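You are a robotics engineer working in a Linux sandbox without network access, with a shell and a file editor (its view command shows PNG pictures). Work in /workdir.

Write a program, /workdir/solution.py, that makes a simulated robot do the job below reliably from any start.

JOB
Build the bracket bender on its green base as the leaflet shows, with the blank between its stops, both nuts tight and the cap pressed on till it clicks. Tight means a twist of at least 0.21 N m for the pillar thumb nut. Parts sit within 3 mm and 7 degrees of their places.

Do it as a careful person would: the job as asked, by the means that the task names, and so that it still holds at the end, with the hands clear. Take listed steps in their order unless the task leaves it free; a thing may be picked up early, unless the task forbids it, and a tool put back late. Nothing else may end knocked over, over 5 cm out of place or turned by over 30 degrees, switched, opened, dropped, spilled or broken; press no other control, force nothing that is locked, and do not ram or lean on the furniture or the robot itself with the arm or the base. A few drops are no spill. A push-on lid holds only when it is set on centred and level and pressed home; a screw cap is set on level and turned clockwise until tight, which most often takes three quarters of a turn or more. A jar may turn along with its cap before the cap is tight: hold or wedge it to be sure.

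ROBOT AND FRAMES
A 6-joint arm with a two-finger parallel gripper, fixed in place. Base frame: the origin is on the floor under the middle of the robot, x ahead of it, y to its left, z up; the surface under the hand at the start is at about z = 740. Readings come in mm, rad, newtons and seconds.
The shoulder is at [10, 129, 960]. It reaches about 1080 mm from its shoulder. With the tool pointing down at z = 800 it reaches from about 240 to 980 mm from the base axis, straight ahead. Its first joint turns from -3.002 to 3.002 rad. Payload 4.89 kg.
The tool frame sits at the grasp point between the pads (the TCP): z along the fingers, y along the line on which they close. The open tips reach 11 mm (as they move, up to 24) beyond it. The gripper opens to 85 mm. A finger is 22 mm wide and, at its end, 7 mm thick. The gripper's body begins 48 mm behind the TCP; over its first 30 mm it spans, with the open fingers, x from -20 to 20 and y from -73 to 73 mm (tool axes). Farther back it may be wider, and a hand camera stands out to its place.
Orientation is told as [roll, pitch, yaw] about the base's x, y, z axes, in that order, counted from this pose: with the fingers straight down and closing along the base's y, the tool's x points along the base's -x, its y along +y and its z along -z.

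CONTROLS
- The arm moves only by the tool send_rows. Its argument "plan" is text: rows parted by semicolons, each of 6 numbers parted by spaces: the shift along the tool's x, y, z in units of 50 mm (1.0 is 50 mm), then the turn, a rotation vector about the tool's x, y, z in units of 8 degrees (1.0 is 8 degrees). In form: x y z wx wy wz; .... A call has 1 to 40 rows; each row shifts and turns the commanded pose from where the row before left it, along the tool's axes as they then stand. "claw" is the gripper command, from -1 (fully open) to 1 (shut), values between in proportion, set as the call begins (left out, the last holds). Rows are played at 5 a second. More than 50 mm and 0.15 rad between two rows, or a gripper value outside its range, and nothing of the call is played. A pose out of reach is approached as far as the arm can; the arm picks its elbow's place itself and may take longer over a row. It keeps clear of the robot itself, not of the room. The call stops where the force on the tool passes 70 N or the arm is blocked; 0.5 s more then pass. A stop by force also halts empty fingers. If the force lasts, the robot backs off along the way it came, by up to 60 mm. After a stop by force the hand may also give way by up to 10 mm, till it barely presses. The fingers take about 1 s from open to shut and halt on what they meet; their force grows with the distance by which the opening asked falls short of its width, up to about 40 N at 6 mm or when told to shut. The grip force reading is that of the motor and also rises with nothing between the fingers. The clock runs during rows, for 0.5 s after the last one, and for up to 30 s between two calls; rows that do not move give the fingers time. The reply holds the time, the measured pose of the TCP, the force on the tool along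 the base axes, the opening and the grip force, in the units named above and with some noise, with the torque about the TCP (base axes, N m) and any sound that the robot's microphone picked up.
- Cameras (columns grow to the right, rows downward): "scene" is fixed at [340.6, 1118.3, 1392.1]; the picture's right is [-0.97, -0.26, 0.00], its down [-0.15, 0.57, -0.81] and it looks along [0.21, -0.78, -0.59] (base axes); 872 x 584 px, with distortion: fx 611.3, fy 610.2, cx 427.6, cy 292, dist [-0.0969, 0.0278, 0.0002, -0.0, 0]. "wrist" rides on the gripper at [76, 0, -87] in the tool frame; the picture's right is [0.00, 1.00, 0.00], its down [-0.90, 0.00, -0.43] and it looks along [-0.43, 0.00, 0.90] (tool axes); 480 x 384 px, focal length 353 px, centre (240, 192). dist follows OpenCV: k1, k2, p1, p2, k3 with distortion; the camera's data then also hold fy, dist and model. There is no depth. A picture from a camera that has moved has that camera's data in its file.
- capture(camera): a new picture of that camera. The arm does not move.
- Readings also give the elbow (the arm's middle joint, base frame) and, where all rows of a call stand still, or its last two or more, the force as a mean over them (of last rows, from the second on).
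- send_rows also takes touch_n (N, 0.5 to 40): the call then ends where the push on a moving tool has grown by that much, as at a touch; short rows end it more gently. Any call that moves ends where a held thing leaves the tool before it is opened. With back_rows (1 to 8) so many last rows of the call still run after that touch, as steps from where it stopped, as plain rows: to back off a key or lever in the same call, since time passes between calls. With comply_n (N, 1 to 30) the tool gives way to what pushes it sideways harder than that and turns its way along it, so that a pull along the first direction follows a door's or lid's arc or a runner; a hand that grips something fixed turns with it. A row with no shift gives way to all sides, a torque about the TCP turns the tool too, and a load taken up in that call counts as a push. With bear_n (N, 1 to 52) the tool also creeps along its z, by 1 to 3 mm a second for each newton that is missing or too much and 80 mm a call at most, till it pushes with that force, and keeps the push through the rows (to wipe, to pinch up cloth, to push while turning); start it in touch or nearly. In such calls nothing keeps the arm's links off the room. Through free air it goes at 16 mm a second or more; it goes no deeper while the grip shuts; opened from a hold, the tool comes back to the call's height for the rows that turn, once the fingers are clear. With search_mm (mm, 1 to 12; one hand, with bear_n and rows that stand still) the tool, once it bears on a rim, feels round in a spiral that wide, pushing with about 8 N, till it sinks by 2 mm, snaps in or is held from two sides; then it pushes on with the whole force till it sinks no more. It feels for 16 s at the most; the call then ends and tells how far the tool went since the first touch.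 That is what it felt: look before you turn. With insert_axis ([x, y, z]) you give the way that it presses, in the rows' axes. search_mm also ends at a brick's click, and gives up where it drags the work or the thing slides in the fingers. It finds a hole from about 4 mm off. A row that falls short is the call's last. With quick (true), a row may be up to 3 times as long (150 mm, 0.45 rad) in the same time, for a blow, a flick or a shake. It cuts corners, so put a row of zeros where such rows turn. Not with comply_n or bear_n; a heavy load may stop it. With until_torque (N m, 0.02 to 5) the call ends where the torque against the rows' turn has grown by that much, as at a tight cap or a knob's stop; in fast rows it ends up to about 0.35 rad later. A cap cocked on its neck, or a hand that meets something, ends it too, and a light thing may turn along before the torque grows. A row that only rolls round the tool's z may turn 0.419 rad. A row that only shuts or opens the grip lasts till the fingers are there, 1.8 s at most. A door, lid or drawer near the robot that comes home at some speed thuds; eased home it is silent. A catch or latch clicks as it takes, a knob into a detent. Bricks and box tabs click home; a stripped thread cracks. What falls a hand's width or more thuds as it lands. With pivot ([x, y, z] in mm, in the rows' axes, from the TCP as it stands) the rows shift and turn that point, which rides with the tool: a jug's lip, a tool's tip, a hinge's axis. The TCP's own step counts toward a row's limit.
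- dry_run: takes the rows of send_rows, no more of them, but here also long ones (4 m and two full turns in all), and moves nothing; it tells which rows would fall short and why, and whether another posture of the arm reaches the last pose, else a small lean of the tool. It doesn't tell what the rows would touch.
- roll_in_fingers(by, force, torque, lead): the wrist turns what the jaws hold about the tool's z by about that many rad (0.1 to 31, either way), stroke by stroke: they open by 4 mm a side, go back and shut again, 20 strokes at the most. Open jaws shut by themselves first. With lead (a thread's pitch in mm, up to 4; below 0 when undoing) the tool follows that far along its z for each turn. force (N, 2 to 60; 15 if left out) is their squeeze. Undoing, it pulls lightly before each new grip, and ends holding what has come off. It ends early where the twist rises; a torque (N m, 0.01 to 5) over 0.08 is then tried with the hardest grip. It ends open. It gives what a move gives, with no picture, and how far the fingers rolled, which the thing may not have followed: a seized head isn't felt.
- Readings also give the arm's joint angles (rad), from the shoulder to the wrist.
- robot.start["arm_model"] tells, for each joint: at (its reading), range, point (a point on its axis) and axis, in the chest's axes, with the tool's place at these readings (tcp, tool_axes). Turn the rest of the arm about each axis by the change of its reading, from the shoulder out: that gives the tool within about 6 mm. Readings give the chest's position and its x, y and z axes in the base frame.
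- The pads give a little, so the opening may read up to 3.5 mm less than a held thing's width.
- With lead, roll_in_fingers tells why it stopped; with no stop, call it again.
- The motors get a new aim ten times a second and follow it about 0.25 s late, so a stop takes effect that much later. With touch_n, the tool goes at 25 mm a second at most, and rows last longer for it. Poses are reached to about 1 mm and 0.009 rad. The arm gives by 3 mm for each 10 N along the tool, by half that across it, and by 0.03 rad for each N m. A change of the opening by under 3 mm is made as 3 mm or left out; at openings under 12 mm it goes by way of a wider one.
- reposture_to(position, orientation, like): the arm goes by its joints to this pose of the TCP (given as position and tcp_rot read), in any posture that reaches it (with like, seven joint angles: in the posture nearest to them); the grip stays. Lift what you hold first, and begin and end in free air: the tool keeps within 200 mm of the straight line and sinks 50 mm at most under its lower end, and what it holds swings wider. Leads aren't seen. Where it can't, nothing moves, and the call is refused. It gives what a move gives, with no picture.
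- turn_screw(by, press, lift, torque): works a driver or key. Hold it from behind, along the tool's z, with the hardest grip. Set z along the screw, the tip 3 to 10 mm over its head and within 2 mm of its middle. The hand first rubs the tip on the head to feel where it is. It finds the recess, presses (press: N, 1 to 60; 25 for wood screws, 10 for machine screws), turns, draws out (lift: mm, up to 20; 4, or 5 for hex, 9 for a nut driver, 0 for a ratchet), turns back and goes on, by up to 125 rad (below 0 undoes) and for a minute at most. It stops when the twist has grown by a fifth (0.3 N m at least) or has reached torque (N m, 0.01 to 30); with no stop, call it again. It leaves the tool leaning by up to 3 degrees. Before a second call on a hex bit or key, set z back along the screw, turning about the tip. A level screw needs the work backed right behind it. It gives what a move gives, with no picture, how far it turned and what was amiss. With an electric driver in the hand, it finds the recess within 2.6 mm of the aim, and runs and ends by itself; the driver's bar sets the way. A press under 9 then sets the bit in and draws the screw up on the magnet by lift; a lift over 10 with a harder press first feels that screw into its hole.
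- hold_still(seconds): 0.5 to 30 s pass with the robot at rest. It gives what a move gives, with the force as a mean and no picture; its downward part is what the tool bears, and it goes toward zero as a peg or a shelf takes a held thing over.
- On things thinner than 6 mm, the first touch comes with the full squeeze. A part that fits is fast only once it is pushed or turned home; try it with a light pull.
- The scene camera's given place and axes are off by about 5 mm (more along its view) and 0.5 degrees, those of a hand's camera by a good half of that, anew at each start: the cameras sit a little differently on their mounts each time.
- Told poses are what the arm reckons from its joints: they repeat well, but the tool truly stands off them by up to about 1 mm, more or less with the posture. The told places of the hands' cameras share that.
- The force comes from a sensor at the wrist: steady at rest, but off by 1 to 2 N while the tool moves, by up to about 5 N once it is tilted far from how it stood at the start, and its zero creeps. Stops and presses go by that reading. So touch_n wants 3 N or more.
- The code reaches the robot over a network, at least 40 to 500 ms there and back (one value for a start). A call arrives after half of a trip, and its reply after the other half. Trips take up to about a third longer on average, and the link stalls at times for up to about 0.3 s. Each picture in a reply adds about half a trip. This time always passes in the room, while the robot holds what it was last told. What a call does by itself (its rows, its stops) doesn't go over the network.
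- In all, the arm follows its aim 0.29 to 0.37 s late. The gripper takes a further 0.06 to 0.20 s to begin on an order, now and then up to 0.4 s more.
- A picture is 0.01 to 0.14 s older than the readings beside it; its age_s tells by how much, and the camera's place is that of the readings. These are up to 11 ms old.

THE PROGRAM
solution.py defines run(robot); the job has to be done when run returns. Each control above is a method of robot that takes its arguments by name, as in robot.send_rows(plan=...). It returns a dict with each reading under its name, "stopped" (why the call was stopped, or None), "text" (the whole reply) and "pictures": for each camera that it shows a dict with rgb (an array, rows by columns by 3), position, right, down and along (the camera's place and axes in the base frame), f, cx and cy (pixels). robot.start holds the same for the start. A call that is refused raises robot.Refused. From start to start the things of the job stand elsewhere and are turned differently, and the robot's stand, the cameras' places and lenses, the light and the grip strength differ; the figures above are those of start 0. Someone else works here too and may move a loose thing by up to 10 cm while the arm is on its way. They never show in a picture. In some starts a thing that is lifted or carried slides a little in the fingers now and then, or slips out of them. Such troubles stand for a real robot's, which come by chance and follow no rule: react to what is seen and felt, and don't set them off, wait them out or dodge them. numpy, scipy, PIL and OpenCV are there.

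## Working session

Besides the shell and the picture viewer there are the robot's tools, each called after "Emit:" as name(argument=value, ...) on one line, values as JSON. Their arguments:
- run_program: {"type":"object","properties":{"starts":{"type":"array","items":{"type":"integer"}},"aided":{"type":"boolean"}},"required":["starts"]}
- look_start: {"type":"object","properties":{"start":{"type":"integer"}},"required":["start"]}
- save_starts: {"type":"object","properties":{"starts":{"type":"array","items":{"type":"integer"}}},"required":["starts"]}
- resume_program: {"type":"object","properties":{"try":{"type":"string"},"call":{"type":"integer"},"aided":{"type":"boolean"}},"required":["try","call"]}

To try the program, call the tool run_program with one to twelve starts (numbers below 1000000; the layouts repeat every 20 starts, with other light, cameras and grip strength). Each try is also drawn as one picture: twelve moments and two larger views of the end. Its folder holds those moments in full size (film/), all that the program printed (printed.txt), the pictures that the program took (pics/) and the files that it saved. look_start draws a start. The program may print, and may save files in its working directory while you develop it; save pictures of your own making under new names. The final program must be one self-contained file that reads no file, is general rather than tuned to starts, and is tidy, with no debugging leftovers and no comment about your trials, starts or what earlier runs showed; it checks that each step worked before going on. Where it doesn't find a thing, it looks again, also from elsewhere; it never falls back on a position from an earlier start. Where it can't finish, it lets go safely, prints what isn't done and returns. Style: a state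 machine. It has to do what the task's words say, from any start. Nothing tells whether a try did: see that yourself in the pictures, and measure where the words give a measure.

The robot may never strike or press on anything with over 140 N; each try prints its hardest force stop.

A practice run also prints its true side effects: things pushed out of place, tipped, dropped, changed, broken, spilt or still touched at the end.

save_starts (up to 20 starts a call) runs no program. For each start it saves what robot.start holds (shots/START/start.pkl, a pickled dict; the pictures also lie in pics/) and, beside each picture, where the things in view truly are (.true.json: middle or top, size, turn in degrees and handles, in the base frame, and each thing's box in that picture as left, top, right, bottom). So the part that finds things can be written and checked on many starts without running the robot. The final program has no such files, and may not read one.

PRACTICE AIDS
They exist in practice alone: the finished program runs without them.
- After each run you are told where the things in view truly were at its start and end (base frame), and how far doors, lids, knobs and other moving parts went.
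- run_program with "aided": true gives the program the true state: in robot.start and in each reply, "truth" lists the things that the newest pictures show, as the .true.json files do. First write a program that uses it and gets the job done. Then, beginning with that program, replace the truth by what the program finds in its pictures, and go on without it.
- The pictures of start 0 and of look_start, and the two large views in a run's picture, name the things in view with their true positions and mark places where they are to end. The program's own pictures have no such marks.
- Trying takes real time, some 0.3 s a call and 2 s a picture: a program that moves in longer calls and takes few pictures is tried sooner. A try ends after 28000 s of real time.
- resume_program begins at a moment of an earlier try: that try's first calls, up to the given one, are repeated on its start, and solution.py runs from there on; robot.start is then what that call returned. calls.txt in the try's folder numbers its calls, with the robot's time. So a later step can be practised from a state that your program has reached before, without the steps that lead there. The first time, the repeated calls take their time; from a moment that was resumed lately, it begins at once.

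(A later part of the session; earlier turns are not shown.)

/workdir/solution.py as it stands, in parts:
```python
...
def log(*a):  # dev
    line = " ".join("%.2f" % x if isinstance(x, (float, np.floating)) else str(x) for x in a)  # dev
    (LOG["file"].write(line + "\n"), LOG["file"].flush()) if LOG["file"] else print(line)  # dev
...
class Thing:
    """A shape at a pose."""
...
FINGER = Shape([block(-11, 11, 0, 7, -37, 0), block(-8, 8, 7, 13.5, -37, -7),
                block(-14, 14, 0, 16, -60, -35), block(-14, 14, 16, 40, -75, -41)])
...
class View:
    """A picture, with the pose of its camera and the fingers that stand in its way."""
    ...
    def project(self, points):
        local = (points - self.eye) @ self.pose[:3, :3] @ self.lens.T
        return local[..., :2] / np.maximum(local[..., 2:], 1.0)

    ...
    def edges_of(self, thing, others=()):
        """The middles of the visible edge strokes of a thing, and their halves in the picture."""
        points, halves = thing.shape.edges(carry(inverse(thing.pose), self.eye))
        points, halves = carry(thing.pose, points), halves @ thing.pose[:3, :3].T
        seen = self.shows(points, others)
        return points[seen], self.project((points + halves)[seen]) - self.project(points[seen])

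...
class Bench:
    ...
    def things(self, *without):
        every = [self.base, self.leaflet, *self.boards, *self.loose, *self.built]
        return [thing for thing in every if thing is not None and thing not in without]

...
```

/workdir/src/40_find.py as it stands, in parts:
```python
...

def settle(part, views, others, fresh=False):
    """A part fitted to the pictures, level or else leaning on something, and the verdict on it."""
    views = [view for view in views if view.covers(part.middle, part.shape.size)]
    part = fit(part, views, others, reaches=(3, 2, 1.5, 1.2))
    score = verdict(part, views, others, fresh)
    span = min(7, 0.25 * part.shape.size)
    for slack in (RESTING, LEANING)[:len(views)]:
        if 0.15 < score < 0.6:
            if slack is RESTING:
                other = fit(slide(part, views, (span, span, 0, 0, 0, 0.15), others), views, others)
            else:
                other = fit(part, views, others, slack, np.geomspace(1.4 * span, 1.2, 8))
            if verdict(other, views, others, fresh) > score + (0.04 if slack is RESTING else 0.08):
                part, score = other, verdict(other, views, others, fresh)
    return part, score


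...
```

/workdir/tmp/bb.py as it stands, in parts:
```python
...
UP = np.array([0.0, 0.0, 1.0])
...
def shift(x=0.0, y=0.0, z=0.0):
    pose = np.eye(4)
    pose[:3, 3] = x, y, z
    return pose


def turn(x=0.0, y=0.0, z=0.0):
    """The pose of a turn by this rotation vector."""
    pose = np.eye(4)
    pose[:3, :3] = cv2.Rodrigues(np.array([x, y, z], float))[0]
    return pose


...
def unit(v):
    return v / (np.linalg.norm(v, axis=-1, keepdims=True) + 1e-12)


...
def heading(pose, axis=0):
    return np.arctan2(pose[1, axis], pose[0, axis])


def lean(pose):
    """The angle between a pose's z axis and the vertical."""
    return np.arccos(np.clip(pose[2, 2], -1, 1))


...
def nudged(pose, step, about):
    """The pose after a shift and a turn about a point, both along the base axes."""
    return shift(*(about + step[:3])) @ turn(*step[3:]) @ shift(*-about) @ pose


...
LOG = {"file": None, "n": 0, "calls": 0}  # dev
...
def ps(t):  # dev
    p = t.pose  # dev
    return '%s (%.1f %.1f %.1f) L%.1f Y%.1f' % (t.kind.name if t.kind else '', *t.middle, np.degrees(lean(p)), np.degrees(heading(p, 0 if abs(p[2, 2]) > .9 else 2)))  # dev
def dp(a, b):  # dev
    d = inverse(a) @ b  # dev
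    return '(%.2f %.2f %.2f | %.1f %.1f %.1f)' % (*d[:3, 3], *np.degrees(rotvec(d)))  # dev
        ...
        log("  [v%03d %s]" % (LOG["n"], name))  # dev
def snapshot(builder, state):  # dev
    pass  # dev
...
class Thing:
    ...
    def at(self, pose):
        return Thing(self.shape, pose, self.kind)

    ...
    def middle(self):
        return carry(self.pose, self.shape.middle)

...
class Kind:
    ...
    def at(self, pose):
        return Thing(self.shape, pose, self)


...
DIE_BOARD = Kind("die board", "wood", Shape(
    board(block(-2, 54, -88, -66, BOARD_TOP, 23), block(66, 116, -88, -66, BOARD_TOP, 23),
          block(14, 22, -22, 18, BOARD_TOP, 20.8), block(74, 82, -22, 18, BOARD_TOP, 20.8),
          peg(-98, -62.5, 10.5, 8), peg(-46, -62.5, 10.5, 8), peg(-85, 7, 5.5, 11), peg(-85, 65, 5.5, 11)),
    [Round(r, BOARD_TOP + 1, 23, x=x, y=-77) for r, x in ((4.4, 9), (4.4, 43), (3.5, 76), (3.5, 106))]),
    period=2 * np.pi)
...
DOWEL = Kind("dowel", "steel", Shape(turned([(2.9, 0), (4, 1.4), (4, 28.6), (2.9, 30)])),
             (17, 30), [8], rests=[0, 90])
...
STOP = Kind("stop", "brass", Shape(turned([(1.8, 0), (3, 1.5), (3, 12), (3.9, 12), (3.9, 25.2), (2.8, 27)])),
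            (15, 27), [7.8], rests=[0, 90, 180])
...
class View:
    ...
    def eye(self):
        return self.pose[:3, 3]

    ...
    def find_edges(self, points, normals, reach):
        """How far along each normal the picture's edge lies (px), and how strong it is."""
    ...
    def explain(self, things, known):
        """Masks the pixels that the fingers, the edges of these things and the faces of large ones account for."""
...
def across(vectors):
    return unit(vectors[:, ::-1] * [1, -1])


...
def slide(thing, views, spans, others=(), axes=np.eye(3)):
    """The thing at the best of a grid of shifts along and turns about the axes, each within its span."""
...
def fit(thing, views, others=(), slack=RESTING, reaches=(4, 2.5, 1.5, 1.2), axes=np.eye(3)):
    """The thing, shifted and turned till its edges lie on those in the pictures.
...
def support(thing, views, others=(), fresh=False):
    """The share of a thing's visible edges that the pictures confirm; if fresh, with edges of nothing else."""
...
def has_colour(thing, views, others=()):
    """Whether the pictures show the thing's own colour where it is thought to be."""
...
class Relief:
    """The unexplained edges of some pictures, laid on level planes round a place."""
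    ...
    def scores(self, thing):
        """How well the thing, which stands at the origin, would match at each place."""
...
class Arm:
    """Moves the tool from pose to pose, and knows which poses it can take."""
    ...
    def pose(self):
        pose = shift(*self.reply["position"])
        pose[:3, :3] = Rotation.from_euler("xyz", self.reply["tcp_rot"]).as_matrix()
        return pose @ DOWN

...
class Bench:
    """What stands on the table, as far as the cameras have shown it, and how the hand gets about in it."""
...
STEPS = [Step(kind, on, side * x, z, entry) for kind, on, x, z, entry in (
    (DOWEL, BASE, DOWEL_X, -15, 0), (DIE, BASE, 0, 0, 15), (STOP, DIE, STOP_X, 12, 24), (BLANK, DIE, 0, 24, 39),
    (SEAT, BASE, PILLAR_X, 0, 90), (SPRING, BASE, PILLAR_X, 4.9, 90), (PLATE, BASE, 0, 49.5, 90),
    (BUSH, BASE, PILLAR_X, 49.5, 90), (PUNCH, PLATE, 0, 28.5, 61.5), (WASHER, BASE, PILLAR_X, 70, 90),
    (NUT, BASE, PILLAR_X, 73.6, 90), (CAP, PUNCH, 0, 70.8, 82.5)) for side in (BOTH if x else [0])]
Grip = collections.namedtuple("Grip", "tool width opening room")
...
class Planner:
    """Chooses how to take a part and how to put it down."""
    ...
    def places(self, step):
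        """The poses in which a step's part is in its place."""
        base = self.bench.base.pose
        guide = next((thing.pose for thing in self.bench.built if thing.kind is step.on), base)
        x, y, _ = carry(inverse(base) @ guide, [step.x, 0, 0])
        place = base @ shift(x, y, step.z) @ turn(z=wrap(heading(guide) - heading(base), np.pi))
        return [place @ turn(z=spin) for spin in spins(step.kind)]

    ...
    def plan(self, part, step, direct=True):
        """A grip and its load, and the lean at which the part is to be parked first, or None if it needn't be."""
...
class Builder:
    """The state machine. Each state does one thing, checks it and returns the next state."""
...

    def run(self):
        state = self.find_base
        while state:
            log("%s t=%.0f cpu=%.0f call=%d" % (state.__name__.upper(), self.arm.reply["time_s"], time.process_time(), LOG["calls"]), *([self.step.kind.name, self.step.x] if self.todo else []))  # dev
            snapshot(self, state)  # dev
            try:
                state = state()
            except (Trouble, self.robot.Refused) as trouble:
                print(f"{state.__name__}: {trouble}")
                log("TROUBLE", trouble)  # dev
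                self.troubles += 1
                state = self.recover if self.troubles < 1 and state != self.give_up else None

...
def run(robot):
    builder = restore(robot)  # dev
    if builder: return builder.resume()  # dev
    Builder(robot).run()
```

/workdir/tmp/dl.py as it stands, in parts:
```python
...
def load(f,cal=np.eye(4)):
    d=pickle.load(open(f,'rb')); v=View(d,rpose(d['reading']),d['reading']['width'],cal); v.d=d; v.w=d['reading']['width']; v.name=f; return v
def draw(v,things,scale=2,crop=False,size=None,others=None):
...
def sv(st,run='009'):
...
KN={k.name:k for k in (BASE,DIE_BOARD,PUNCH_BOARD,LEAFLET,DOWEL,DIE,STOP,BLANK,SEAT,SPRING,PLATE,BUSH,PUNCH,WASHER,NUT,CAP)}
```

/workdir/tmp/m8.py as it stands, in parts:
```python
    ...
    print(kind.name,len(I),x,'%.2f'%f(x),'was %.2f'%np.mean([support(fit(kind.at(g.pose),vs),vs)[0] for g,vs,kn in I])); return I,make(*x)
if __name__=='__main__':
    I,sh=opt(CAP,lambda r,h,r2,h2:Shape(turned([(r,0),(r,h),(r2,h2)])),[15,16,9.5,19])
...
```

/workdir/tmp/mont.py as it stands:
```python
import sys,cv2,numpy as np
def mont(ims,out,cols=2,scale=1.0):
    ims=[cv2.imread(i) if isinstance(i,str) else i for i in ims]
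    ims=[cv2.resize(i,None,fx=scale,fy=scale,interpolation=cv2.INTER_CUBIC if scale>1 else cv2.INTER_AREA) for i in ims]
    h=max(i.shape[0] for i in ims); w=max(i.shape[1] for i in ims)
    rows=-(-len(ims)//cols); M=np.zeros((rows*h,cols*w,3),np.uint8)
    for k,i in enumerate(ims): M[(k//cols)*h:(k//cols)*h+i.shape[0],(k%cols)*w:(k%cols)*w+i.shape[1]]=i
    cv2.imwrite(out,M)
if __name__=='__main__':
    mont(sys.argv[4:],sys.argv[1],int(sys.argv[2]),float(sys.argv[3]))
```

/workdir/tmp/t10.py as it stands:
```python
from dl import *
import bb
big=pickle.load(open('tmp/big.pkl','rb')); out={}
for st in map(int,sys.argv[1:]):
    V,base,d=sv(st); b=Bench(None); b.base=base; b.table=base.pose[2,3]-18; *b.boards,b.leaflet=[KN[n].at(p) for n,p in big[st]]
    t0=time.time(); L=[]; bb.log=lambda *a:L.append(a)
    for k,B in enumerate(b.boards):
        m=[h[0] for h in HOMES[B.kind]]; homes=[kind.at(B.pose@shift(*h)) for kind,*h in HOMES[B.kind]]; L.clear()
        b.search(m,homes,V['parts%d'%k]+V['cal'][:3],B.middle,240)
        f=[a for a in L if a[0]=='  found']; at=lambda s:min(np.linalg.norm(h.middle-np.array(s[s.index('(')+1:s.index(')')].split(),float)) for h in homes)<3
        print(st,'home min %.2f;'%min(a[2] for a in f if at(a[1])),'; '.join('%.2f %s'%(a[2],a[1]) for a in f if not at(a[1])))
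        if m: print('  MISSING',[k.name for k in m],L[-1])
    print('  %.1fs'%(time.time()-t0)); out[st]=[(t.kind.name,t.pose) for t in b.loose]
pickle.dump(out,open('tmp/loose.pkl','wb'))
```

```bash
cd /workdir; python3 - <<'E'
s=open('src/05_dev.py').read(); s=s[:s.index('def snapshot')]
s+='''def plain(x):
    if isinstance(x, Thing): return ("T", x.kind.name, x.pose, id(x))
    if isinstance(x, Kind): return ("K", x.name)
    if isinstance(x, Grip): return ("G", tuple(x))
    if isinstance(x, Step): return ("S", STEPS.index(x))
    if isinstance(x, list): return ("L", [plain(v) for v in x])
    return ("V", x)
def unplain(x, memo):
    kinds = {k.name: k for k in globals().values() if isinstance(k, Kind)}
    if x[0] == "T": return memo.setdefault(x[3], kinds[x[1]].at(x[2]))
    if x[0] == "K": return kinds[x[1]]
    if x[0] == "G": return Grip(*x[1])
    if x[0] == "S": return STEPS[x[1]]
    if x[0] == "L": return [unplain(v, memo) for v in x[1]]
    return x[1]
def snapshot(builder, state):
    skip = ("robot", "arm", "bench", "planner")
    d = [{k: plain(v) for k, v in vars(o).items() if k not in skip} for o in (builder, builder.bench)]
    with open("states.pkl", "ab") as f: pickle.dump((LOG["calls"], state.__name__, d), f)
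def restore(robot):
    LOG["file"] = open("log.txt", "w")
    for name in ("send_rows", "capture", "dry_run", "roll_in_fingers", "hold_still"):
        def counted(f=getattr(robot, name), name=name, **k):
            LOG["calls"] += 1
            r = f(**k)
            if name != "capture" and name != "dry_run":
                with open("replies.txt", "a") as out: out.write("%d %s %s\\n   %s\\n" % (LOG["calls"], name, {a: (b if a != "plan" else b.count(";") + 1) for a, b in k.items()}, r["text"].split("truth")[0].replace("\\n", " | ")[:900]))
            return r
        setattr(robot, name, counted)
    if RESUME:
        folder, call, name = RESUME
        first = pickle.load(open("/workdir/runs/%s/first.pkl" % folder, "rb"))
        for k in first: robot.start.setdefault(k, first[k])
        with open("/workdir/runs/%s/states.pkl" % folder, "rb") as f:
            while True:
                n, state, d = pickle.load(f)
                if n == call and state == name: break
        builder, memo = Builder(robot), {}
        LOG["calls"] = call
        for o, dd in zip((builder, builder.bench), d):
            for k, v in dd.items(): setattr(o, k, unplain(v, memo))
    pickle.dump({k: v for k, v in robot.start.items() if k != "pictures"}, open("first.pkl", "wb"))
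    if RESUME: return builder, getattr(builder, name)
RESUME = None
'''
open('src/05_dev.py','w').write(''.join(l if l.rstrip().endswith('# dev') else l.rstrip('\n')+'  # dev\n' for l in s.splitlines(True)))
def sub(f,a,b,n=1):
    s=open(f).read(); assert a in s,(f,a); open(f,'w').write(s.replace(a,b,n))
f='src/80_build.py'
sub(f,'''    def run(self):
        state = self.find_base
''','''    def run(self, state):
''')
sub(f,'''    builder = restore(robot)  # dev
    if builder: return builder.resume()  # dev
    Builder(robot).run()
''','''    resumed = restore(robot)  # dev
    if resumed: return resumed[0].run(resumed[1])  # dev
    builder = Builder(robot)
    builder.run(builder.find_base)
''')
E
cat > build.sh <<'E'
#!/bin/bash
# ./build.sh [dev [folder call state] | final]
cd /workdir; cat src/[0-9]*.py > tmp/bb.py
if [ "$1" = dev ]; then cp tmp/bb.py solution.py; if [ -n "$2" ]; then sed -i "s/^RESUME = None/RESUME = ('$2', $3, '$4')/" solution.py; fi; fi
if [ "$1" = final ]; then grep -v '# dev$' tmp/bb.py > tmp/final.py; fi
E
./build.sh dev
cat > tmp/t17.py <<'E'
# offline planner test on the surveyed layouts
from dl import *
import bb
big=pickle.load(open('tmp/big.pkl','rb')); loose=pickle.load(open('tmp/loose.pkl','rb'))
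class R: pass
for st in map(int,sys.argv[1:]):
    V,base,d=sv(st); r=R(); r.start=pickle.load(open('shots/%d/start.pkl'%(st%20),'rb')); arm=Arm(r); arm.can=lambda *a:True
    b=Bench(arm); b.base=base; b.table=base.pose[2,3]-18; *b.boards,b.leaflet=[KN[n].at(p) for n,p in big[st]]; b.loose=[KN[n].at(p) for n,p in loose[st]]; P=Planner(b)
    for step in STEPS:
        t0=time.time(); parts=[p for p in b.loose if p.kind is step.kind]
        if not parts: print('no',step.kind.name)
        else:
            part=parts[0]
            try:
                g,l,s=P.plan(part,step)
            except Trouble as e: print('TROUBLE',e,ps(part))
            b.loose.remove(part)
        b.built.append(step.kind.at(P.places(step)[0])); 
        if time.time()-t0>2: print('   %.1fs'%(time.time()-t0))
E
python3 tmp/t10.py 40 46 2>&1 | tail -3
```

```text
    b.search(m,homes,V['parts%d'%k]+V['cal'][:3],B.middle,240)
    ~~~~~~~~^^^^^^^^^^^^^^^^^^^^^^^^^^^^^^^^^^^^^^^^^^^^^^^^^^
TypeError: Bench.search() missing 1 required positional argument: 'least'
```

```bash
cd /workdir; sed -i 's/B.middle,240)/B.middle,240,.46)/' tmp/t10.py; python3 tmp/t10.py 40 41 44 46 51 54 56 59 2>&1 | grep -E 'MISS|Err'; python3 tmp/t17.py 40 46 2>&1 | cut -c1-170
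```

```text
  MISSING ['stop'] ('  doubtful', [(0.55, 'stop (545.3 472.4 744.4) L90.0 Y-95.6'), (0.45, 'stop (531.0 539.2 763.3) L0.0 Y0.0'), (0.43, 'stop (544.4 466.3 753.5) L0.0 Y-0.0'), (0.42, 'stop (530.4 539.2 764.4) L0.2 Y-92.8')])
  MISSING ['stop', 'stop'] ('  doubtful', [(0.36, 'stop (523.4 574.8 763.5) L0.3 Y-88.4'), (0.0, 'stop (523.1 544.8 763.2) L0.2 Y-90.6')])
  MISSING ['washer'] ('  doubtful', [(0.5, 'washer (525.8 58.9 759.8) L0.3 Y-89.9'), (0.45, 'washer (597.9 59.1 759.1) L0.3 Y-89.9'), (0.39, 'washer (596.1 6.1 750.6) L0.0 Y-0.0'), (0.28, 'washer (607.6 -3.4 750.6) L0.0 Y-0.0')])
  MISSING ['stop'] ('  doubtful', [(0.66, 'stop (572.5 524.8 764.3) L0.4 Y-91.7'), (0.14, 'stop (571.8 493.3 764.3) L0.3 Y-89.5')])
  plan dowel (552.6 551.2 764.1) L0.0 Y0.2 tilt 0.00 slant None open 22 room 12.00 lean 0.03 short 0.00 load [ 0.   -0.   41.67]
TROUBLE there is no room to grip the dowel dowel (624.1 498.3 754.4) lean 107.5 yaw -13.1
   3.1s
  plan die (677.7 558.2 761.3) L0.7 Y-85.3 tilt 0.00 slant None open 70 room 10.79 lean 0.68 short 0.00 load [-28.     0.03  31.8 ]
  plan stop (538.2 518.9 764.5) L0.2 Y-85.1 tilt 0.00 slant None open 21.80 room 12.00 lean 0.21 short 0.00 load [ 0.   -0.   39.51]
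TROUBLE there is no room to grip the stop stop (536.6 449.7 744.2) lean 90.0 yaw -85.5
  plan blank (609.5 552.7 762.5) L0.5 Y-85.3 tilt 0.00 slant None open 68 room 12.00 lean 0.54 short 0.00 load [ 0.   -0.   15.49]
  plan spring seat (538.2 693.7 759.0) L0.2 Y-86.0 tilt 0.00 slant None open 46 room 10.36 lean 0.16 short 24.06 load [ 0.    0.   22.14]
  plan spring seat (542.2 641.7 759.3) L0.2 Y-87.6 tilt 0.00 slant None open 46 room 12.00 lean 0.17 short 24.06 load [-0.   -0.   22.14]
  plan spring (616.5 720.0 771.4) L0.5 Y3.3 tilt 15.00 slant None open 42.80 room 12.00 lean 15.41 short 0.00 load [ 9.33 -0.   50.8 ]
  plan spring (688.9 688.6 771.5) L0.1 Y-0.2 tilt 15.00 slant None open 42.80 room 12.00 lean 15.09 short 0.00 load [ 9.33  0.   50.8 ]
  plan plate (672.8 49.2 763.0) L0.3 Y-90.2 tilt 0.00 slant None open 68 room 10.80 lean 0.31 short 0.00 load [ 0.03 -0.01 24.8 ]
  plan bush (598.5 63.3 758.5) L0.3 Y-87.0 tilt 0.00 slant None open 44 room 12.00 lean 0.28 short 0.00 load [ 0.   0.  36.9]
  plan bush (541.5 87.2 758.8) L0.0 Y-0.1 tilt 0.00 slant None open 44 room 11.14 lean 0.04 short 0.00 load [-0.    0.   36.65]
  plan punch (586.9 172.8 775.7) L0.1 Y83.3 tilt 0.00 slant None open 49.60 room 12.00 lean 0.14 short 0.00 load [ 0.   0.  57.6]
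  plan washer (526.5 7.2 759.6) L0.2 Y-88.1 tilt 0.00 slant None open 42 room 12.00 lean 0.22 short 0.00 load [ 0.    0.   23.82]
  plan washer (598.6 7.2 759.2) L0.2 Y-86.0 tilt 0.00 slant None open 42 room 12.00 lean 0.19 short 0.00 load [ 0.   -0.   23.82]
  plan nut (526.5 -48.7 758.2) L0.2 Y-88.7 tilt 0.00 slant None open 42 room 12.00 lean 0.22 short 0.00 load [ 0.   -0.   29.77]
  plan nut (598.7 -48.9 757.5) L0.2 Y-90.3 tilt 0.00 slant None open 42 room 12.00 lean 0.24 short 0.00 load [ 0.    0.   29.77]
  plan cap (513.9 160.2 760.2) L0.0 Y-0.2 tilt 0.00 slant None open 43.60 room 12.00 lean 0.04 short 0.00 load [ 0.    0.   27.92]
  plan dowel (500.3 600.9 764.2) L0.0 Y-0.0 tilt 0.00 slant None open 22 room 12.00 lean 0.03 short 0.00 load [-0.    0.   41.67]
  plan dowel (584.2 571.6 764.6) L0.1 Y-0.3 tilt 0.00 slant None open 22 room 12.00 lean 0.07 short 0.00 load [ 0.   -0.   41.67]
  plan die (673.5 451.1 761.2) L0.5 Y-92.8 tilt 0.00 slant None open 70 room 10.79 lean 0.53 short 0.00 load [28.    0.03 31.99]
  plan stop (528.9 400.2 764.1) L0.2 Y-94.8 tilt 0.00 slant None open 21.80 room 7.25 lean 0.23 short 0.00 load [ 0.   -0.   39.51]
  plan stop (530.0 430.2 764.1) L0.2 Y-91.9 tilt 0.00 slant None open 21.80 room 12.00 lean 0.24 short 0.00 load [ 0.    0.   39.51]
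  plan blank (605.4 454.6 762.1) L0.3 Y-92.8 tilt 0.00 slant None open 68 room 12.00 lean 0.35 short 0.00 load [ 0.   -0.   15.24]
  plan spring seat (553.0 603.5 758.3) L0.2 Y-93.7 tilt 0.00 slant None open 46 room 11.72 lean 0.24 short 23.75 load [ 0.    0.   22.14]
  plan spring seat (550.1 551.5 759.6) L0.3 Y-96.9 tilt 0.00 slant None open 46 room 12.00 lean 0.27 short 23.75 load [ 0.   -0.   22.14]
  plan spring (681.2 583.8 771.7) L0.6 Y-90.9 tilt 0.00 slant None open 42.80 room 12.00 lean 0.56 short 0.00 load [ 0.    0.   51.77]
  plan spring (685.9 656.6 754.8) L89.9 Y81.6 tilt 45.00 slant None open 42.80 room 2.70 lean 45.09 short 0.00 load [27.79  0.   43.76]
  plan plate (671.9 -50.4 763.3) L0.3 Y-90.1 tilt 0.00 slant None open 68 room 10.80 lean 0.28 short 0.00 load [-0.01 -0.02 24.81]
  plan bush (525.8 -36.1 758.7) L0.3 Y-92.0 tilt 0.00 slant None open 44 room 12.00 lean 0.28 short 0.00 load [ 0.  -0.  36.9]
  plan bush (597.9 -36.2 758.8) L0.3 Y-94.1 tilt 0.00 slant None open 44 room 12.00 lean 0.31 short 0.00 load [ 0.    0.   36.65]
  plan punch (585.1 121.6 765.8) L82.0 Y88.5 tilt 82.00 slant 1.43 open 57.80 room 9.97 lean 29.78 short 0.00 load [44.71  0.   20.91]
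  plan washer (525.5 -92.3 758.5) L0.3 Y-92.1 tilt 0.00 slant None open 42 room 12.00 lean 0.30 short 0.00 load [-0.    0.   23.82]
  plan washer (597.8 -92.4 758.6) L0.3 Y-92.5 tilt 0.00 slant None open 42 room 12.00 lean 0.32 short 0.00 load [ 0.    0.   23.82]
  plan nut (597.9 -148.6 756.9) L0.3 Y-90.9 tilt 0.00 slant None open 42 room 12.00 lean 0.27 short 0.00 load [-0.    0.   29.77]
  plan nut (536.9 -162.4 757.0) L0.0 Y-8.6 tilt 0.00 slant None open 42 room 12.00 lean 0.01 short 0.00 load [-0.    0.   30.02]
  plan cap (538.8 18.7 760.4) L0.0 Y0.0 tilt 0.00 slant None open 43.60 room 12.00 lean 0.01 short 0.00 load [ 0.   -0.   27.92]
```

```bash
cd /workdir; python3 - <<'E'
def sub(f,a,b,n=1):
    s=open(f).read(); assert a in s,(f,a); open(f,'w').write(s.replace(a,b,n))
sub('src/40_find.py','''def settle(''','''def trued(part):
    """The part, set exactly upright or level if it nearly is."""
    slant = lean(part.pose)
    error = round(slant / (np.pi / 2)) * np.pi / 2 - slant
    axis = unit(np.cross(UP, part.pose[:3, 2]))
    return part.at(nudged(part.pose, np.r_[0, 0, 0, axis * error], part.middle)) if abs(error) < 0.03 else part


def settle(''')
sub('src/40_find.py','    return part, score\n','    return trued(part), score\n')
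E
./build.sh dev
```

```text
(no output)
```

Emit:
run_program(starts=[22,23])

```text
start 22: the program crashed; ended at 436 s after 210 calls; force stops 0; side effects: none; picture: runs/010_start22/film.png
truly, at the start (base frame, mm): bender base middle [609.0, 368.0, 794.0], turned -175.0 degrees; channel die middle [663.0, 557.0, 761.0], turned -84.0 degrees; scribed bracket blank middle [595.0, 550.0, 762.0], turned -84.0 degrees; punch plate middle [672.0, 50.0, 763.0], turned -90.0 degrees; forming punch middle [631.0, 209.0, 767.0], turned -172.0 degrees; steel dowel middle [648.0, 653.0, 764.0], turned -156.0 degrees; blank stop middle [525.0, 515.0, 763.0], turned -84.0 degrees; spring seat middle [520.0, 689.0, 759.0], turned -84.0 degrees; urethane spring middle [591.0, 684.0, 771.0], turned -84.0 degrees; guide bush middle [525.0, 110.0, 759.0], turned -67.0 degrees; pillar washer middle [526.0, 8.0, 759.0], turned -90.0 degrees; steel dowel middle [520.0, 602.0, 764.0], turned -44.0 degrees; blank stop middle [528.0, 485.0, 763.0], turned -84.0 degrees; spring seat middle [526.0, 637.0, 759.0], turned -84.0 degrees; urethane spring middle [651.0, 710.0, 771.0], turned 81.0 degrees; guide bush middle [598.0, 64.0, 759.0], turned -90.0 degrees
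truly, at the end (base frame, mm): bender base middle [609.0, 368.0, 794.0], turned -175.0 degrees; channel die middle [608.0, 369.0, 770.0], turned -175.0 degrees; scribed bracket blank middle [608.0, 369.0, 783.0], turned -175.0 degrees; punch plate middle [672.0, 50.0, 763.0], turned -90.0 degrees; forming punch middle [631.0, 209.0, 767.0], turned -172.0 degrees; blank stop middle [547.0, 364.0, 784.0], turned -103.0 degrees; spring seat middle [698.0, 375.0, 761.0], turned -121.0 degrees; urethane spring middle [519.0, 360.0, 786.0], turned -112.0 degrees; guide bush middle [525.0, 110.0, 759.0], turned -67.0 degrees; blank stop middle [669.0, 374.0, 784.0], turned -104.0 degrees; spring seat middle [519.0, 361.0, 761.0], turned -121.0 degrees; urethane spring middle [651.0, 710.0, 771.0], turned 81.0 degrees; striking cap middle [519.0, 185.0, 756.0], turned 19.0 degrees; die parts board middle [592.0, 598.0, 752.0], turned -84.0 degrees; bender leaflet middle [847.0, 266.0, 873.0], turned -88.0 degrees; punch parts board middle [600.0, 50.0, 752.0], turned -90.0 degrees
Traceback (most recent call last):
  File "solution.py", line 1443, in run
    builder.run(builder.find_base)
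    ~~~~~~~~~~~^^^^^^^^^^^^^^^^^^^
  File "solution.py", line 1239, in run
    state = state()
  File "solution.py", line 1327, in choose
    self.grip, self.load, self.slant = self.planner.plan(self.part, self.step)
                                       ~~~~~~~~~~~~~~~~~^^^^^^^^^^^^^^^^^^^^^^
  File "solution.py", line 1207, in plan
    if landing and (not tilt or self.arm.can(grip.tool, landing[0])):
                                ~~~~~~~~~~~~^^^^^^^^^^^^^^^^^^^^^^^
  File "solution.py", line 878, in can
    log("  dry", reply["text"][:150]) if reply["would fall short"] else 0  # dev
                                         ~~~~~^^^^^^^^^^^^^^^^^^^^
KeyError: 'would fall short'

start 23: the program ran to its end; ended at 123 s after 59 calls; force stops 0; side effects: none; picture: runs/010_start23/film.png
truly, at the start (base frame, mm): bender base middle [646.0, 38.0, 794.0], turned 6.0 degrees; channel die middle [716.0, 246.0, 761.0], turned -95.0 degrees; scribed bracket blank middle [648.0, 252.0, 762.0], turned -95.0 degrees; punch plate middle [718.0, -246.0, 763.0], turned -91.0 degrees; forming punch middle [626.0, -124.0, 776.0], turned 2.0 degrees; steel dowel middle [566.0, 419.0, 764.0], turned 109.0 degrees; blank stop middle [572.0, 231.0, 763.0], turned -95.0 degrees; spring seat middle [601.0, 403.0, 759.0], turned -95.0 degrees; urethane spring middle [674.0, 421.0, 771.0], turned 146.0 degrees; guide bush middle [573.0, -229.0, 759.0], turned -91.0 degrees; pillar washer middle [571.0, -285.0, 759.0], turned -91.0 degrees; steel dowel middle [683.0, 344.0, 764.0], turned 9.0 degrees; blank stop middle [569.0, 201.0, 763.0], turned -95.0 degrees; spring seat middle [597.0, 351.0, 759.0], turned -95.0 degrees; urethane spring middle [730.0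, 378.0, 771.0], turned -95.0 degrees; guide bush middle [644.0, -231.0, 759.0], turned -91.0 degrees
truly, at the end (base frame, mm): bender base middle [646.0, 38.0, 794.0], turned 6.0 degrees; channel die middle [716.0, 246.0, 761.0], turned -95.0 degrees; scribed bracket blank middle [648.0, 252.0, 762.0], turned -95.0 degrees; punch plate middle [718.0, -246.0, 763.0], turned -91.0 degrees; forming punch middle [626.0, -124.0, 776.0], turned 2.0 degrees; steel dowel middle [566.0, 419.0, 764.0], turned 109.0 degrees; blank stop middle [572.0, 231.0, 763.0], turned -95.0 degrees; spring seat middle [601.0, 403.0, 759.0], turned -95.0 degrees; urethane spring middle [674.0, 421.0, 771.0], turned 146.0 degrees; guide bush middle [573.0, -229.0, 759.0], turned -91.0 degrees; pillar washer middle [571.0, -285.0, 759.0], turned -91.0 degrees; steel dowel middle [683.0, 344.0, 764.0], turned 9.0 degrees; blank stop middle [569.0, 201.0, 763.0], turned -95.0 degrees; spring seat middle [597.0, 351.0, 759.0], turned -95.0 degrees; guide bush middle [644.0, -231.0, 759.0], turned -91.0 degrees; pillar washer middle [643.0, -287.0, 759.0], turned -91.0 degrees
choose: no dowel is in sight
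```

```bash
cd /workdir; grep -v '\[v0' runs/010_start22/log.txt | sed -n '28,400p' | cut -c1-150 | grep -v -E '^(AIM|TAKE|INSERT|RELEASE|CHECK|BRING)|  at |  start '
```

```text
  found washer (526.4 9.0 758.9) L0.0 Y-91.1 0.76
  found washer (598.3 9.0 759.1) L0.0 Y-91.9 0.75
  found bush (598.4 65.0 759.0) L0.0 Y-91.5 0.74
  found bush (525.6 111.1 758.9) L0.0 Y-0.2 0.83
  found punch (631.6 209.4 766.6) L0.0 Y7.7 0.75
  doubtful [(0.55, 'cap (750.2 -173.1 754.9) L90.0 Y64.8'), (0.45, 'cap (521.0 183.6 750.6) L180.0 Y171.4'), (0.44, 'cap (521.0 183.4 750.6) L180.0 Y1
 close look at cap (750.2 -173.1 754.9) L90.0 Y64.8
  doubtful [(0.03, 'cap (750.2 -172.9 755.0) L90.0 Y65.7')]
 close look at cap (521.0 183.6 750.6) L180.0 Y171.4
  found cap (520.0 185.2 750.4) L167.4 Y165.1 0.51
CHOOSE t=145 cpu=11 call=65 dowel -40.00
  plan dowel (520.9 602.6 764.1) L0.0 Y-0.0 tilt 0.00 slant None open 22 room 12.00 lean 0.00 short 0.00 load [ 0.    0.   41.67]
  aim dowel (521.0 603.0 764.1) L0.0 Y-0.0 0.74 (0.12 0.43 -0.00 | 0.0 -0.0 0.0)
  shut 7.60 28.60 [0.6, -1.1, 0.1]
  lifted 7.60 [0.0, -0.5, -0.7] [0.06, -0.02, -0.04]
  base 0.46 (0.25 -0.01 0.01 | -0.0 -0.0 -0.2)
  load 0.55 (-0.07 0.25 0.03 | -0.0 -0.0 -0.0) [ 0.18  0.37 -0.  ] 7.60
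  entry False [ 0.16 -0.2  10.46] [3.1, -1.0, 1.0]
  bottom True [ 0.56 -0.4   3.06] 0.00 [1.0, 1.3, 1.3]
  check 0.77 (0.07 0.10 1.95 | -0.3 0.3 0.0) [0.08 0.21 1.95]
CHOOSE t=176 cpu=12 call=81 dowel 40.00
  plan dowel (648.1 654.5 764.2) L0.0 Y0.1 tilt 0.00 slant None open 22 room 10.26 lean 0.00 short 0.00 load [ 0.    0.   41.67]
  aim dowel (648.3 654.6 764.2) L0.0 Y0.1 0.71 (0.22 0.06 -0.00 | 0.0 0.0 0.0)
  shut 8.00 28.90 [0.0, -0.3, 0.3]
  lifted 8.00 [0.1, -0.7, -0.4] [0.1, 0.01, -0.02]
  base 0.20 (-0.13 0.14 -0.01 | -0.0 -0.0 0.1)
  load 0.45 (0.36 0.04 -0.05 | -0.0 0.0 0.0) [-0.09  0.97  0.01] 8.00
  entry False [ 1.   -0.21 10.19] [2.7, -0.6, 1.4]
  bottom True [ 0.8  -0.41  2.89] 0.00 [3.4, -0.3, 0.8]
  check 0.69 (0.09 -0.09 1.87 | -0.1 0.2 -0.0) [ 0.15 -0.    1.87]
CHOOSE t=208 cpu=13 call=97 die 0
  plan die (663.4 558.4 761.1) L0.0 Y-83.9 tilt 0.00 slant None open 65 room 8.74 lean 0.00 short 0.00 load [-28.     0.    29.07]
  aim die (662.9 558.8 761.1) L0.0 Y-83.9 0.68 (-0.48 -0.47 -0.00 | 0.0 0.0 0.0)
  shut 56.00 28.70 [0.2, -0.2, 0.7]
  lifted 56.00 [-1.0, -0.1, -4.2] [-0.08, -0.16, -0.02]
  base 0.39 (0.01 -0.09 0.02 | -0.0 0.0 -0.1)
  load 0.28 (-0.31 0.47 -0.41 | -0.0 -0.0 -0.0) [ 0.47 -1.59  0.02] 56.00
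  entry False [ 0.84 -0.86 10.18] [2.5, -0.2, -1.9]
  bottom False [ 0.04 -0.26 -0.12] 0.00 [2.9, -3.4, 4.5]
  check 0.71 (0.61 -0.65 -0.21 | 0.2 0.1 0.2) [-0.69  0.64 -0.21]
CHOOSE t=242 cpu=13 call=113 stop -61.40
  plan stop (528.1 485.8 764.0) L0.0 Y-82.9 tilt 0.00 slant None open 21.80 room 7.32 lean 0.00 short 0.00 load [ 0.   -0.   39.51]
  aim stop (528.1 486.0 764.0) L0.0 Y-82.9 0.70 (-0.25 0.01 -0.00 | 0.0 0.0 0.0)
  shut 8.00 28.80 [0.1, -0.9, -0.1]
  lifted 8.00 [0.1, -0.1, -0.2] [0.02, 0.0, -0.01]
  base 0.20 (-0.09 -0.03 0.00 | -0.0 -0.0 0.1)
  load 0.55 (0.08 0.11 -0.11 | 0.0 0.0 0.0) [-0.22  0.21  0.  ] 8.00
  entry False [-0.12  0.14  6.38] [0.0, -0.8, 0.7]
  bottom False [0.08 0.04 0.38] 0.00 [-0.5, -1.0, 6.9]
  check 0.50 (-0.02 0.22 -0.50 | -0.7 0.0 -0.0) [-0.14  0.35 -0.5 ]
CHOOSE t=271 cpu=13 call=129 stop 61.40
  plan stop (524.9 515.8 764.3) L0.0 Y-92.5 tilt 0.00 slant None open 21.80 room 12.00 lean 0.00 short 0.00 load [ 0.   -0.   39.51]
  aim stop (524.7 515.9 764.3) L0.0 Y-92.5 0.73 (-0.14 -0.20 -0.00 | 0.0 0.0 0.0)
  shut 7.60 28.80 [0.1, 0.2, 0.5]
  lifted 7.60 [0.1, 0.0, -0.2] [0.01, -0.01, -0.02]
  base 0.52 (0.08 -0.03 0.01 | -0.0 0.0 -0.1)
  load 0.43 (0.09 0.16 0.15 | -0.0 -0.0 -0.0) [-0.11 -0.13 -0.  ] 7.60
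  entry False [0.32 0.14 7.45] [0.3, -0.5, 1.0]
  bottom False [0.42 0.44 0.85] 0.00 [-1.0, -2.5, 7.7]
  check 0.52 (-0.03 0.43 0.32 | -0.4 0.2 -0.0) [-0.17  0.5   0.32]
CHOOSE t=301 cpu=14 call=145 blank 0
  plan blank (595.6 551.3 762.1) L0.0 Y-83.9 tilt 0.00 slant None open 68 room 12.00 lean 0.00 short 0.00 load [-0.   -0.   15.49]
  aim blank (595.0 551.2 762.2) L0.0 Y-84.0 0.86 (0.03 -0.66 0.01 | 0.0 0.0 -0.1)
  shut 54.00 28.80 [0.1, 0.0, 0.3]
  lifted 54.00 [0.3, 0.0, 0.1] [0.01, 0.04, 0.0]
  base 0.09 (-0.03 0.20 -0.01 | 0.0 0.0 0.0)
  load 0.54 (0.89 0.71 -1.34 | 0.0 -0.0 0.0) [-0.69  0.35 -0.07] 54.00
  entry False [0.06 0.31 9.94] [0.5, -0.3, 0.0]
  bottom False [ 0.36 -0.09  0.14] 0.00 [-2.7, -1.0, 8.5]
  check 0.70 (0.40 -0.81 0.52 | -0.1 -0.1 -0.3) [-0.46  0.78  0.52]
CHOOSE t=334 cpu=14 call=161 spring seat -90.00
  plan spring seat (525.8 638.2 759.8) L0.0 Y-83.8 tilt 0.00 slant None open 46 room 11.71 lean 0.00 short 23.76 load [ 0.   -0.   22.14]
  aim spring seat (526.2 638.6 759.8) L0.0 Y-83.8 0.75 (-0.36 0.41 0.00 | 0.0 0.0 0.0)
  shut 31.20 28.40 [-0.1, 0.5, 1.4]
  lifted 31.20 [-0.3, -0.1, -0.1] [0.0, -0.06, 0.0]
  base 0.54 (0.13 -0.27 -0.01 | -0.0 0.0 -0.1)
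  load 0.63 (0.14 0.43 0.07 | -0.0 -0.0 -0.0) [-0.17  0.16  0.  ] 31.20
  entry False [-0.03  0.59 85.19] [0.0, 0.6, 0.6]
  bottom False [ 0.27 -0.51 22.19] 22.38 [0.4, 0.6, 0.5]
  check 0.54 (-0.08 0.19 -1.55 | -0.0 0.0 -0.0) [-0.14  0.15 -1.55]
CHOOSE t=367 cpu=16 call=177 spring seat 90.00
  plan spring seat (520.6 690.1 759.4) L0.0 Y-82.3 tilt 0.00 slant None open 46 room 12.00 lean 0.00 short 23.77 load [-0.   -0.   22.14]
  aim spring seat (520.7 690.5 759.4) L0.0 Y-82.3 0.76 (-0.37 0.12 0.00 | 0.0 0.0 0.0)
  shut 31.60 28.40 [0.2, -0.6, 1.2]
  lifted 31.60 [0.5, 0.0, 0.0] [0.0, 0.06, -0.02]
  base 0.38 (-0.11 0.22 0.00 | -0.0 0.0 0.2)
  load 0.57 (0.19 0.30 -0.49 | -0.0 -0.0 -0.0) [0.05 0.21 0.  ] 31.60
  entry False [-0.08  1.02 85.1 ] [0.3, -0.7, 0.6]
  bottom False [ 0.22 -0.68 22.6 ] 22.24 [2.8, -3.2, 0.7]
  check 0.69 (0.09 -0.04 -0.37 | 0.2 0.2 -0.0) [ 0.11 -0.02 -0.37]
CHOOSE t=400 cpu=17 call=193 spring -90.00
  plan spring (591.6 684.6 771.7) L0.0 Y-92.0 tilt 0.00 slant None open 42.80 room 12.00 lean 0.00 short 0.00 load [ 0.    0.   51.77]
  aim spring (591.5 684.6 771.7) L0.0 Y-92.0 0.84 (-0.02 -0.11 0.00 | 0.0 -0.0 -0.0)
  shut 28.40 28.70 [1.3, -0.2, 0.8]
  lifted 28.40 [0.6, 0.1, -0.9] [0.0, 0.06, -0.02]
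  base 0.54 (0.10 -0.09 -0.00 | -0.0 0.0 -0.2)
  load 0.56 (0.36 0.29 -0.01 | -0.0 -0.0 -0.0) [-0.23  0.51  0.01] 28.40
  entry False [-0.19  0.63 80.02] [0.5, 0.8, 0.3]
  bottom False [ 0.51 -0.47  0.72] 0.00 [1.6, -1.4, 5.8]
  check 0.82 (-0.73 -0.25 1.70 | 0.1 0.3 0.0) [-0.5  -0.47  1.7 ]
CHOOSE t=435 cpu=18 call=209 spring 90.00
```

```bash
cd /workdir; cat runs/010_start23/log.txt | cut -c1-250; grep -n -i 'fall short' -r tmp/xlib.py runs/00[3-5]*/printed.txt | head -5 | cut -c1-400
```

```text
FIND_BASE t=0 cpu=0 call=0 dowel -40.00
FIND_BOARDS t=4 cpu=1 call=4 dowel -40.00
  board punch board (652.2 -240.7 751.4) L0.1 Y-91.2 0.78
  board die board (654.8 303.3 754.5) L0.1 Y-95.0 0.89
FIND_LEAFLET t=12 cpu=1 call=8 dowel -40.00
  leaflet leaflet (882.6 -22.5 874.2) L61.8 Y177.9 0.59 64.42
ADJUST_CAMERA t=17 cpu=1 call=10 dowel -40.00
cal rms 0.53 [-1.14 -1.35  1.93] [ 0.06 -0.21 -0.39] 7
  base base (646.8 38.9 794.3) L0.1 Y6.3 740.29
FIND_PARTS t=49 cpu=2 call=26 dowel -40.00
  [v001 scan]
  [v002 scan]
  [v003 scan]
  [v004 scan]
  found nut (571.7 -340.6 758.1) L0.0 Y-103.0 0.82
  found nut (643.9 -342.0 757.8) L0.0 Y-101.7 0.82
  found plate (719.4 -245.1 763.9) L0.0 Y-90.9 0.78
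  found washer (572.7 -284.5 759.3) L0.0 Y-96.0 0.69
  found washer (644.8 -286.0 759.3) L0.0 Y-80.2 0.67
  found bush (574.0 -228.5 758.5) L0.0 Y-94.9 0.67
  found bush (645.7 -229.8 758.6) L0.0 Y-95.7 0.65
  found cap (570.2 -143.3 760.7) L0.0 Y0.1 0.68
  found punch (626.4 -123.6 776.2) L0.0 Y3.1 0.65
  [v005 scan]
  [v006 scan]
  [v007 scan]
  [v008 scan]
  found spring seat (596.6 350.6 760.3) L0.0 Y-88.7 0.77
  found spring seat (600.8 402.4 760.4) L0.0 Y-103.3 0.75
  found spring (729.6 378.4 772.2) L0.0 Y-112.1 0.71
  found blank (648.7 255.0 763.1) L0.0 Y-95.1 0.64
  found die (716.3 246.2 762.0) L0.0 Y-94.8 0.59
  found spring (674.2 421.3 772.2) L0.0 Y-8.8 0.75
  doubtful [(0.35, 'dowel (750.4 181.1 753.2) L90.0 Y89.2'), (0.33, 'dowel (639.0 180.0 751.0) L10.4 Y-0.1'), (0.29, 'dowel (550.6 188.9 755.3) L0.0 Y-0.0'), (0.25, 'dowel (735.2 361.1 755.1) L0.0 Y0.0')]
 close look at dowel (750.4 181.1 753.2) L90.0 Y89.2
  [v009 close]
  [v010 close]
  doubtful [(0.36, 'dowel (702.5 171.9 752.7) L90.0 Y-4.8'), (0.36, 'dowel (756.8 174.4 744.5) L90.0 Y67.6'), (0.34, 'dowel (746.7 167.0 753.1) L90.0 Y-10.6'), (0.33, 'dowel (702.3 172.0 753.4) L90.0 Y178.5')]
 close look at dowel (639.0 180.0 751.0) L10.4 Y-0.1
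  [v011 close]
  [v012 close]
  doubtful [(0.36, 'dowel (678.8 174.6 752.6) L2.4 Y0.0'), (0.3, 'dowel (694.6 169.6 755.1) L0.0 Y-0.1'), (0.29, 'dowel (687.8 155.7 748.7) L106.5 Y88.0'), (0.29, 'dowel (696.3 172.8 762.0) L0.0 Y0.0')]
 close look at dowel (550.6 188.9 755.3) L0.0 Y-0.0
  [v013 close]
  [v014 close]
  doubtful [(0.34, 'dowel (597.3 174.4 745.0) L90.0 Y-5.0'), (0.33, 'dowel (552.8 189.2 755.4) L0.0 Y-8.6'), (0.33, 'dowel (597.5 174.4 744.9) L90.0 Y175.0'), (0.29, 'dowel (563.4 188.7 755.1) L0.0 Y-0.0')]
CHOOSE t=123 cpu=13 call=59 dowel -40.00
TROUBLE no dowel is in sight
```

```bash
cd /workdir
cat > tmp/vv.py <<'E'
# vv.py folder cols scale n1 n2 ... [crop] [raw]: montage of kept views with overlays
from dl import *
def lv(folder,n):
    f=glob.glob('/workdir/runs/%s/v%03d_*.pkl'%(folder,n))[0]; d=pickle.load(open(f,'rb')); v=View.__new__(View)
    v.rgb=cv2.imdecode(d['jpg'],1); v.lens=d['lens']; v.pose=v.told=d['pose']; v.tool=d['tool']; v.screens=[Thing(FINGER,p) for p in d['screens']]
    v.size=v.rgb.shape[1::-1]; v.mask=np.full(v.rgb.shape[:2],255,np.uint8); v.things=[KN[k].at(p) for k,p in d['things']]; v.d=d; return v
if __name__=='__main__':
    a=sys.argv[1:]; ims=[]
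    for n in [int(x) for x in a[3:] if x.isdigit()]:
        v=lv(a[0],n); s=float(a[2])
        if 'crop' in a:
            im=draw(v,v.things[-1:],4,crop=25,size=int(s),others=v.things)
            if 'both' in a:
                p=v.project(v.edges_of(v.things[-1],v.things[:-1])[0]); lo=np.maximum(p.min(0)-25,0).astype(int); hi=(p.max(0)+25).astype(int)
                ims.append(cv2.resize(v.rgb[lo[1]:hi[1],lo[0]:hi[0],::-1],im.shape[1::-1],interpolation=cv2.INTER_CUBIC))
        else: im=draw(v,[] if 'raw' in a else v.things,s)
        cv2.putText(im,str(n),(3,14),0,.5,(0,0,255),1); ims.append(im)
    mont(ims,'/workdir/tmp/a.png',int(a[1]))
E
python3 tmp/vv.py 010_start23 2 1 5 6 7 8; grep -h -i 'short' runs/00[3-8]*/printed.txt | head -3 | cut -c1-300; grep -n dry tmp/*.py | grep -v '^tmp/bb' | head
```

```text
(no output)
```

View /workdir/tmp/a.png

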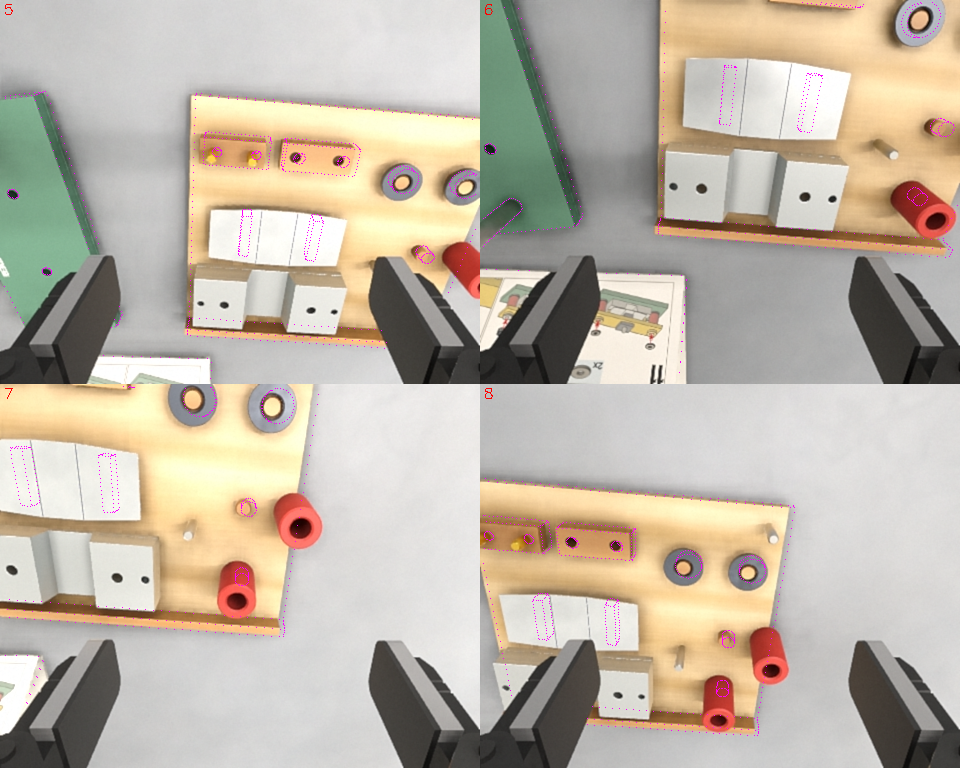

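```bash
cd /workdir; grep -h -n 'dry' runs/00[3-8]*/solution.py | head; grep -h -i 'fall' runs/00[3-8]*/* 2>/dev/null| head -5 | cut -c1-300
```

```text
48:    x.p(robot.dry_run(plan='0 -8 0 0 0 0;-8 0 0 0 0 0'))
{'stopped': None, 'text': 'would fall short: row 1, 2 (row 1: joint 3 at its end (1 is at the shoulder); short by 167.0 mm and 0.0 rad; no clear posture reaches the last pose from here)', 'would fall short': 'row 1, 2 (row 1: joint 3 at its end (1 is at the shoulder); short by 167.0 mm and 0.0 rad; 
```

```bash
cd /workdir; cat > tmp/t18.py <<'E'
from vv import *
vs=[lv('010_start23',n) for n in (5,6,7,8)]; kn=vs[0].things
B=[t for t in kn if t.kind is DIE_BOARD][0]; p0=B.pose; B.pose=fit(B,vs,[],reaches=(5,3,2,1.5)).pose; print(dp(p0,B.pose),ps(B),support(B,vs))
for v in vs: v.explain(kn,kn)
R=Relief(vs,B.middle,240,1.0); ims=[]
for kind,c in ((DOWEL,(566,419,764)),(DOWEL,(683,344,764)),(STOP,(572,231,763)),(STOP,(569,201,763))):
    t=kind.at(np.eye(4)); t=t.at(shift(*np.array(c)+(0,0,1)-t.middle)); g=fit(t,vs,kn)
    x,y,_=g.middle; S=R.scores(g.at(shift(-x,-y,0)@g.pose)); i,j=(g.middle[:2]-R.corner).round().astype(int); s=S[j-2:j+3,i-2:i+3].max(); pk=(S==cv2.dilate(S,np.ones((7,7))))&(S>s)
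    print(ps(g),'sup %.2f %.2f'%(support(g,vs,kn),support(g,vs,kn,True)),has_colour(g,vs,kn),'relief %.2f rank %d'%(s,pk.sum()),[len(v.edges_of(g,kn)[0]) for v in vs],len(kind.shape.points))
    for v in vs:
        if len(v.edges_of(g,kn)[0])>20:
            ims.append(draw(v,[g],6,crop=8,size=200)); pts,h=v.edges_of(g,kn); m,st=v.find_edges(pts,across(h),1.6); print('     ',np.percentile(st,(25,50,75)),np.percentile(abs(m),(25,50,75)))
mont(ims[:10],'tmp/a.png',5)
E
python3 tmp/t18.py
```

```text
(0.16 -0.39 -0.09 | -0.5 -0.1 0.2) die board (654.5 303.2 754.4) lean 0.4 yaw -94.8 0.3168548158401118
dowel (566.3 418.4 764.9) lean 0.0 yaw -0.1 sup 0.65 0.65 True relief 0.37 rank 1 [0, 0, 0, 81] 82
      [0.21 0.26 0.35] [0.15 0.49 0.91]
dowel (683.4 344.2 765.1) lean 0.1 yaw -0.2 sup 0.65 0.65 True relief 0.37 rank 0 [15, 81, 81, 79] 82
      [0.25 0.28 0.37] [0.17 0.38 0.61]
      [0.07 0.16 0.25] [0.24 0.49 1.11]
      [0.13 0.25 0.31] [0.21 0.46 0.77]
stop (572.3 230.5 764.5) lean 0.0 yaw -0.0 sup 0.69 0.61 True relief 0.23 rank 7 [57, 0, 0, 55] 118
      [0.18 0.32 0.41] [0.19 0.37 0.73]
      [0.21 0.26 0.36] [0.29 0.51 0.91]
stop (569.4 200.8 764.6) lean 0.0 yaw -0.0 sup 0.65 0.30 True relief 0.18 rank 14 [60, 0, 0, 12] 118
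      [0.17 0.23 0.28] [0.12 0.44 0.9 ]
```

```bash
cd /workdir; cat > tmp/t19.py <<'E'
from vv import *
vs=[lv('010_start23',n) for n in (5,6,7,8)]; kn=vs[0].things
B=[t for t in kn if t.kind is DIE_BOARD][0]; print(B.pose[:3,3])
B.pose=shift(*B.pose[:2,3],740.3)@turn(z=heading(B.pose))
B=fit(slide(B,vs,(8,8,0,0,0,.03)),vs); print(B.pose[:3,3],ps(B),support(B,vs),[support(B,[v]) for v in vs])
mont([draw(v,[B],1) for v in vs[::3]],'tmp/a.png',2)
E
python3 tmp/t19.py
```

```text
[654.79 303.3  742.46]
[655.24 299.87 740.05] die board (655.2 299.9 752.0) lean 0.3 yaw -94.9 0.43489481496365884 [np.float64(0.4921421999732024), np.float64(0.2913275206047306), np.float64(0.2237540151249918), np.float64(0.4254350089157284)]
```

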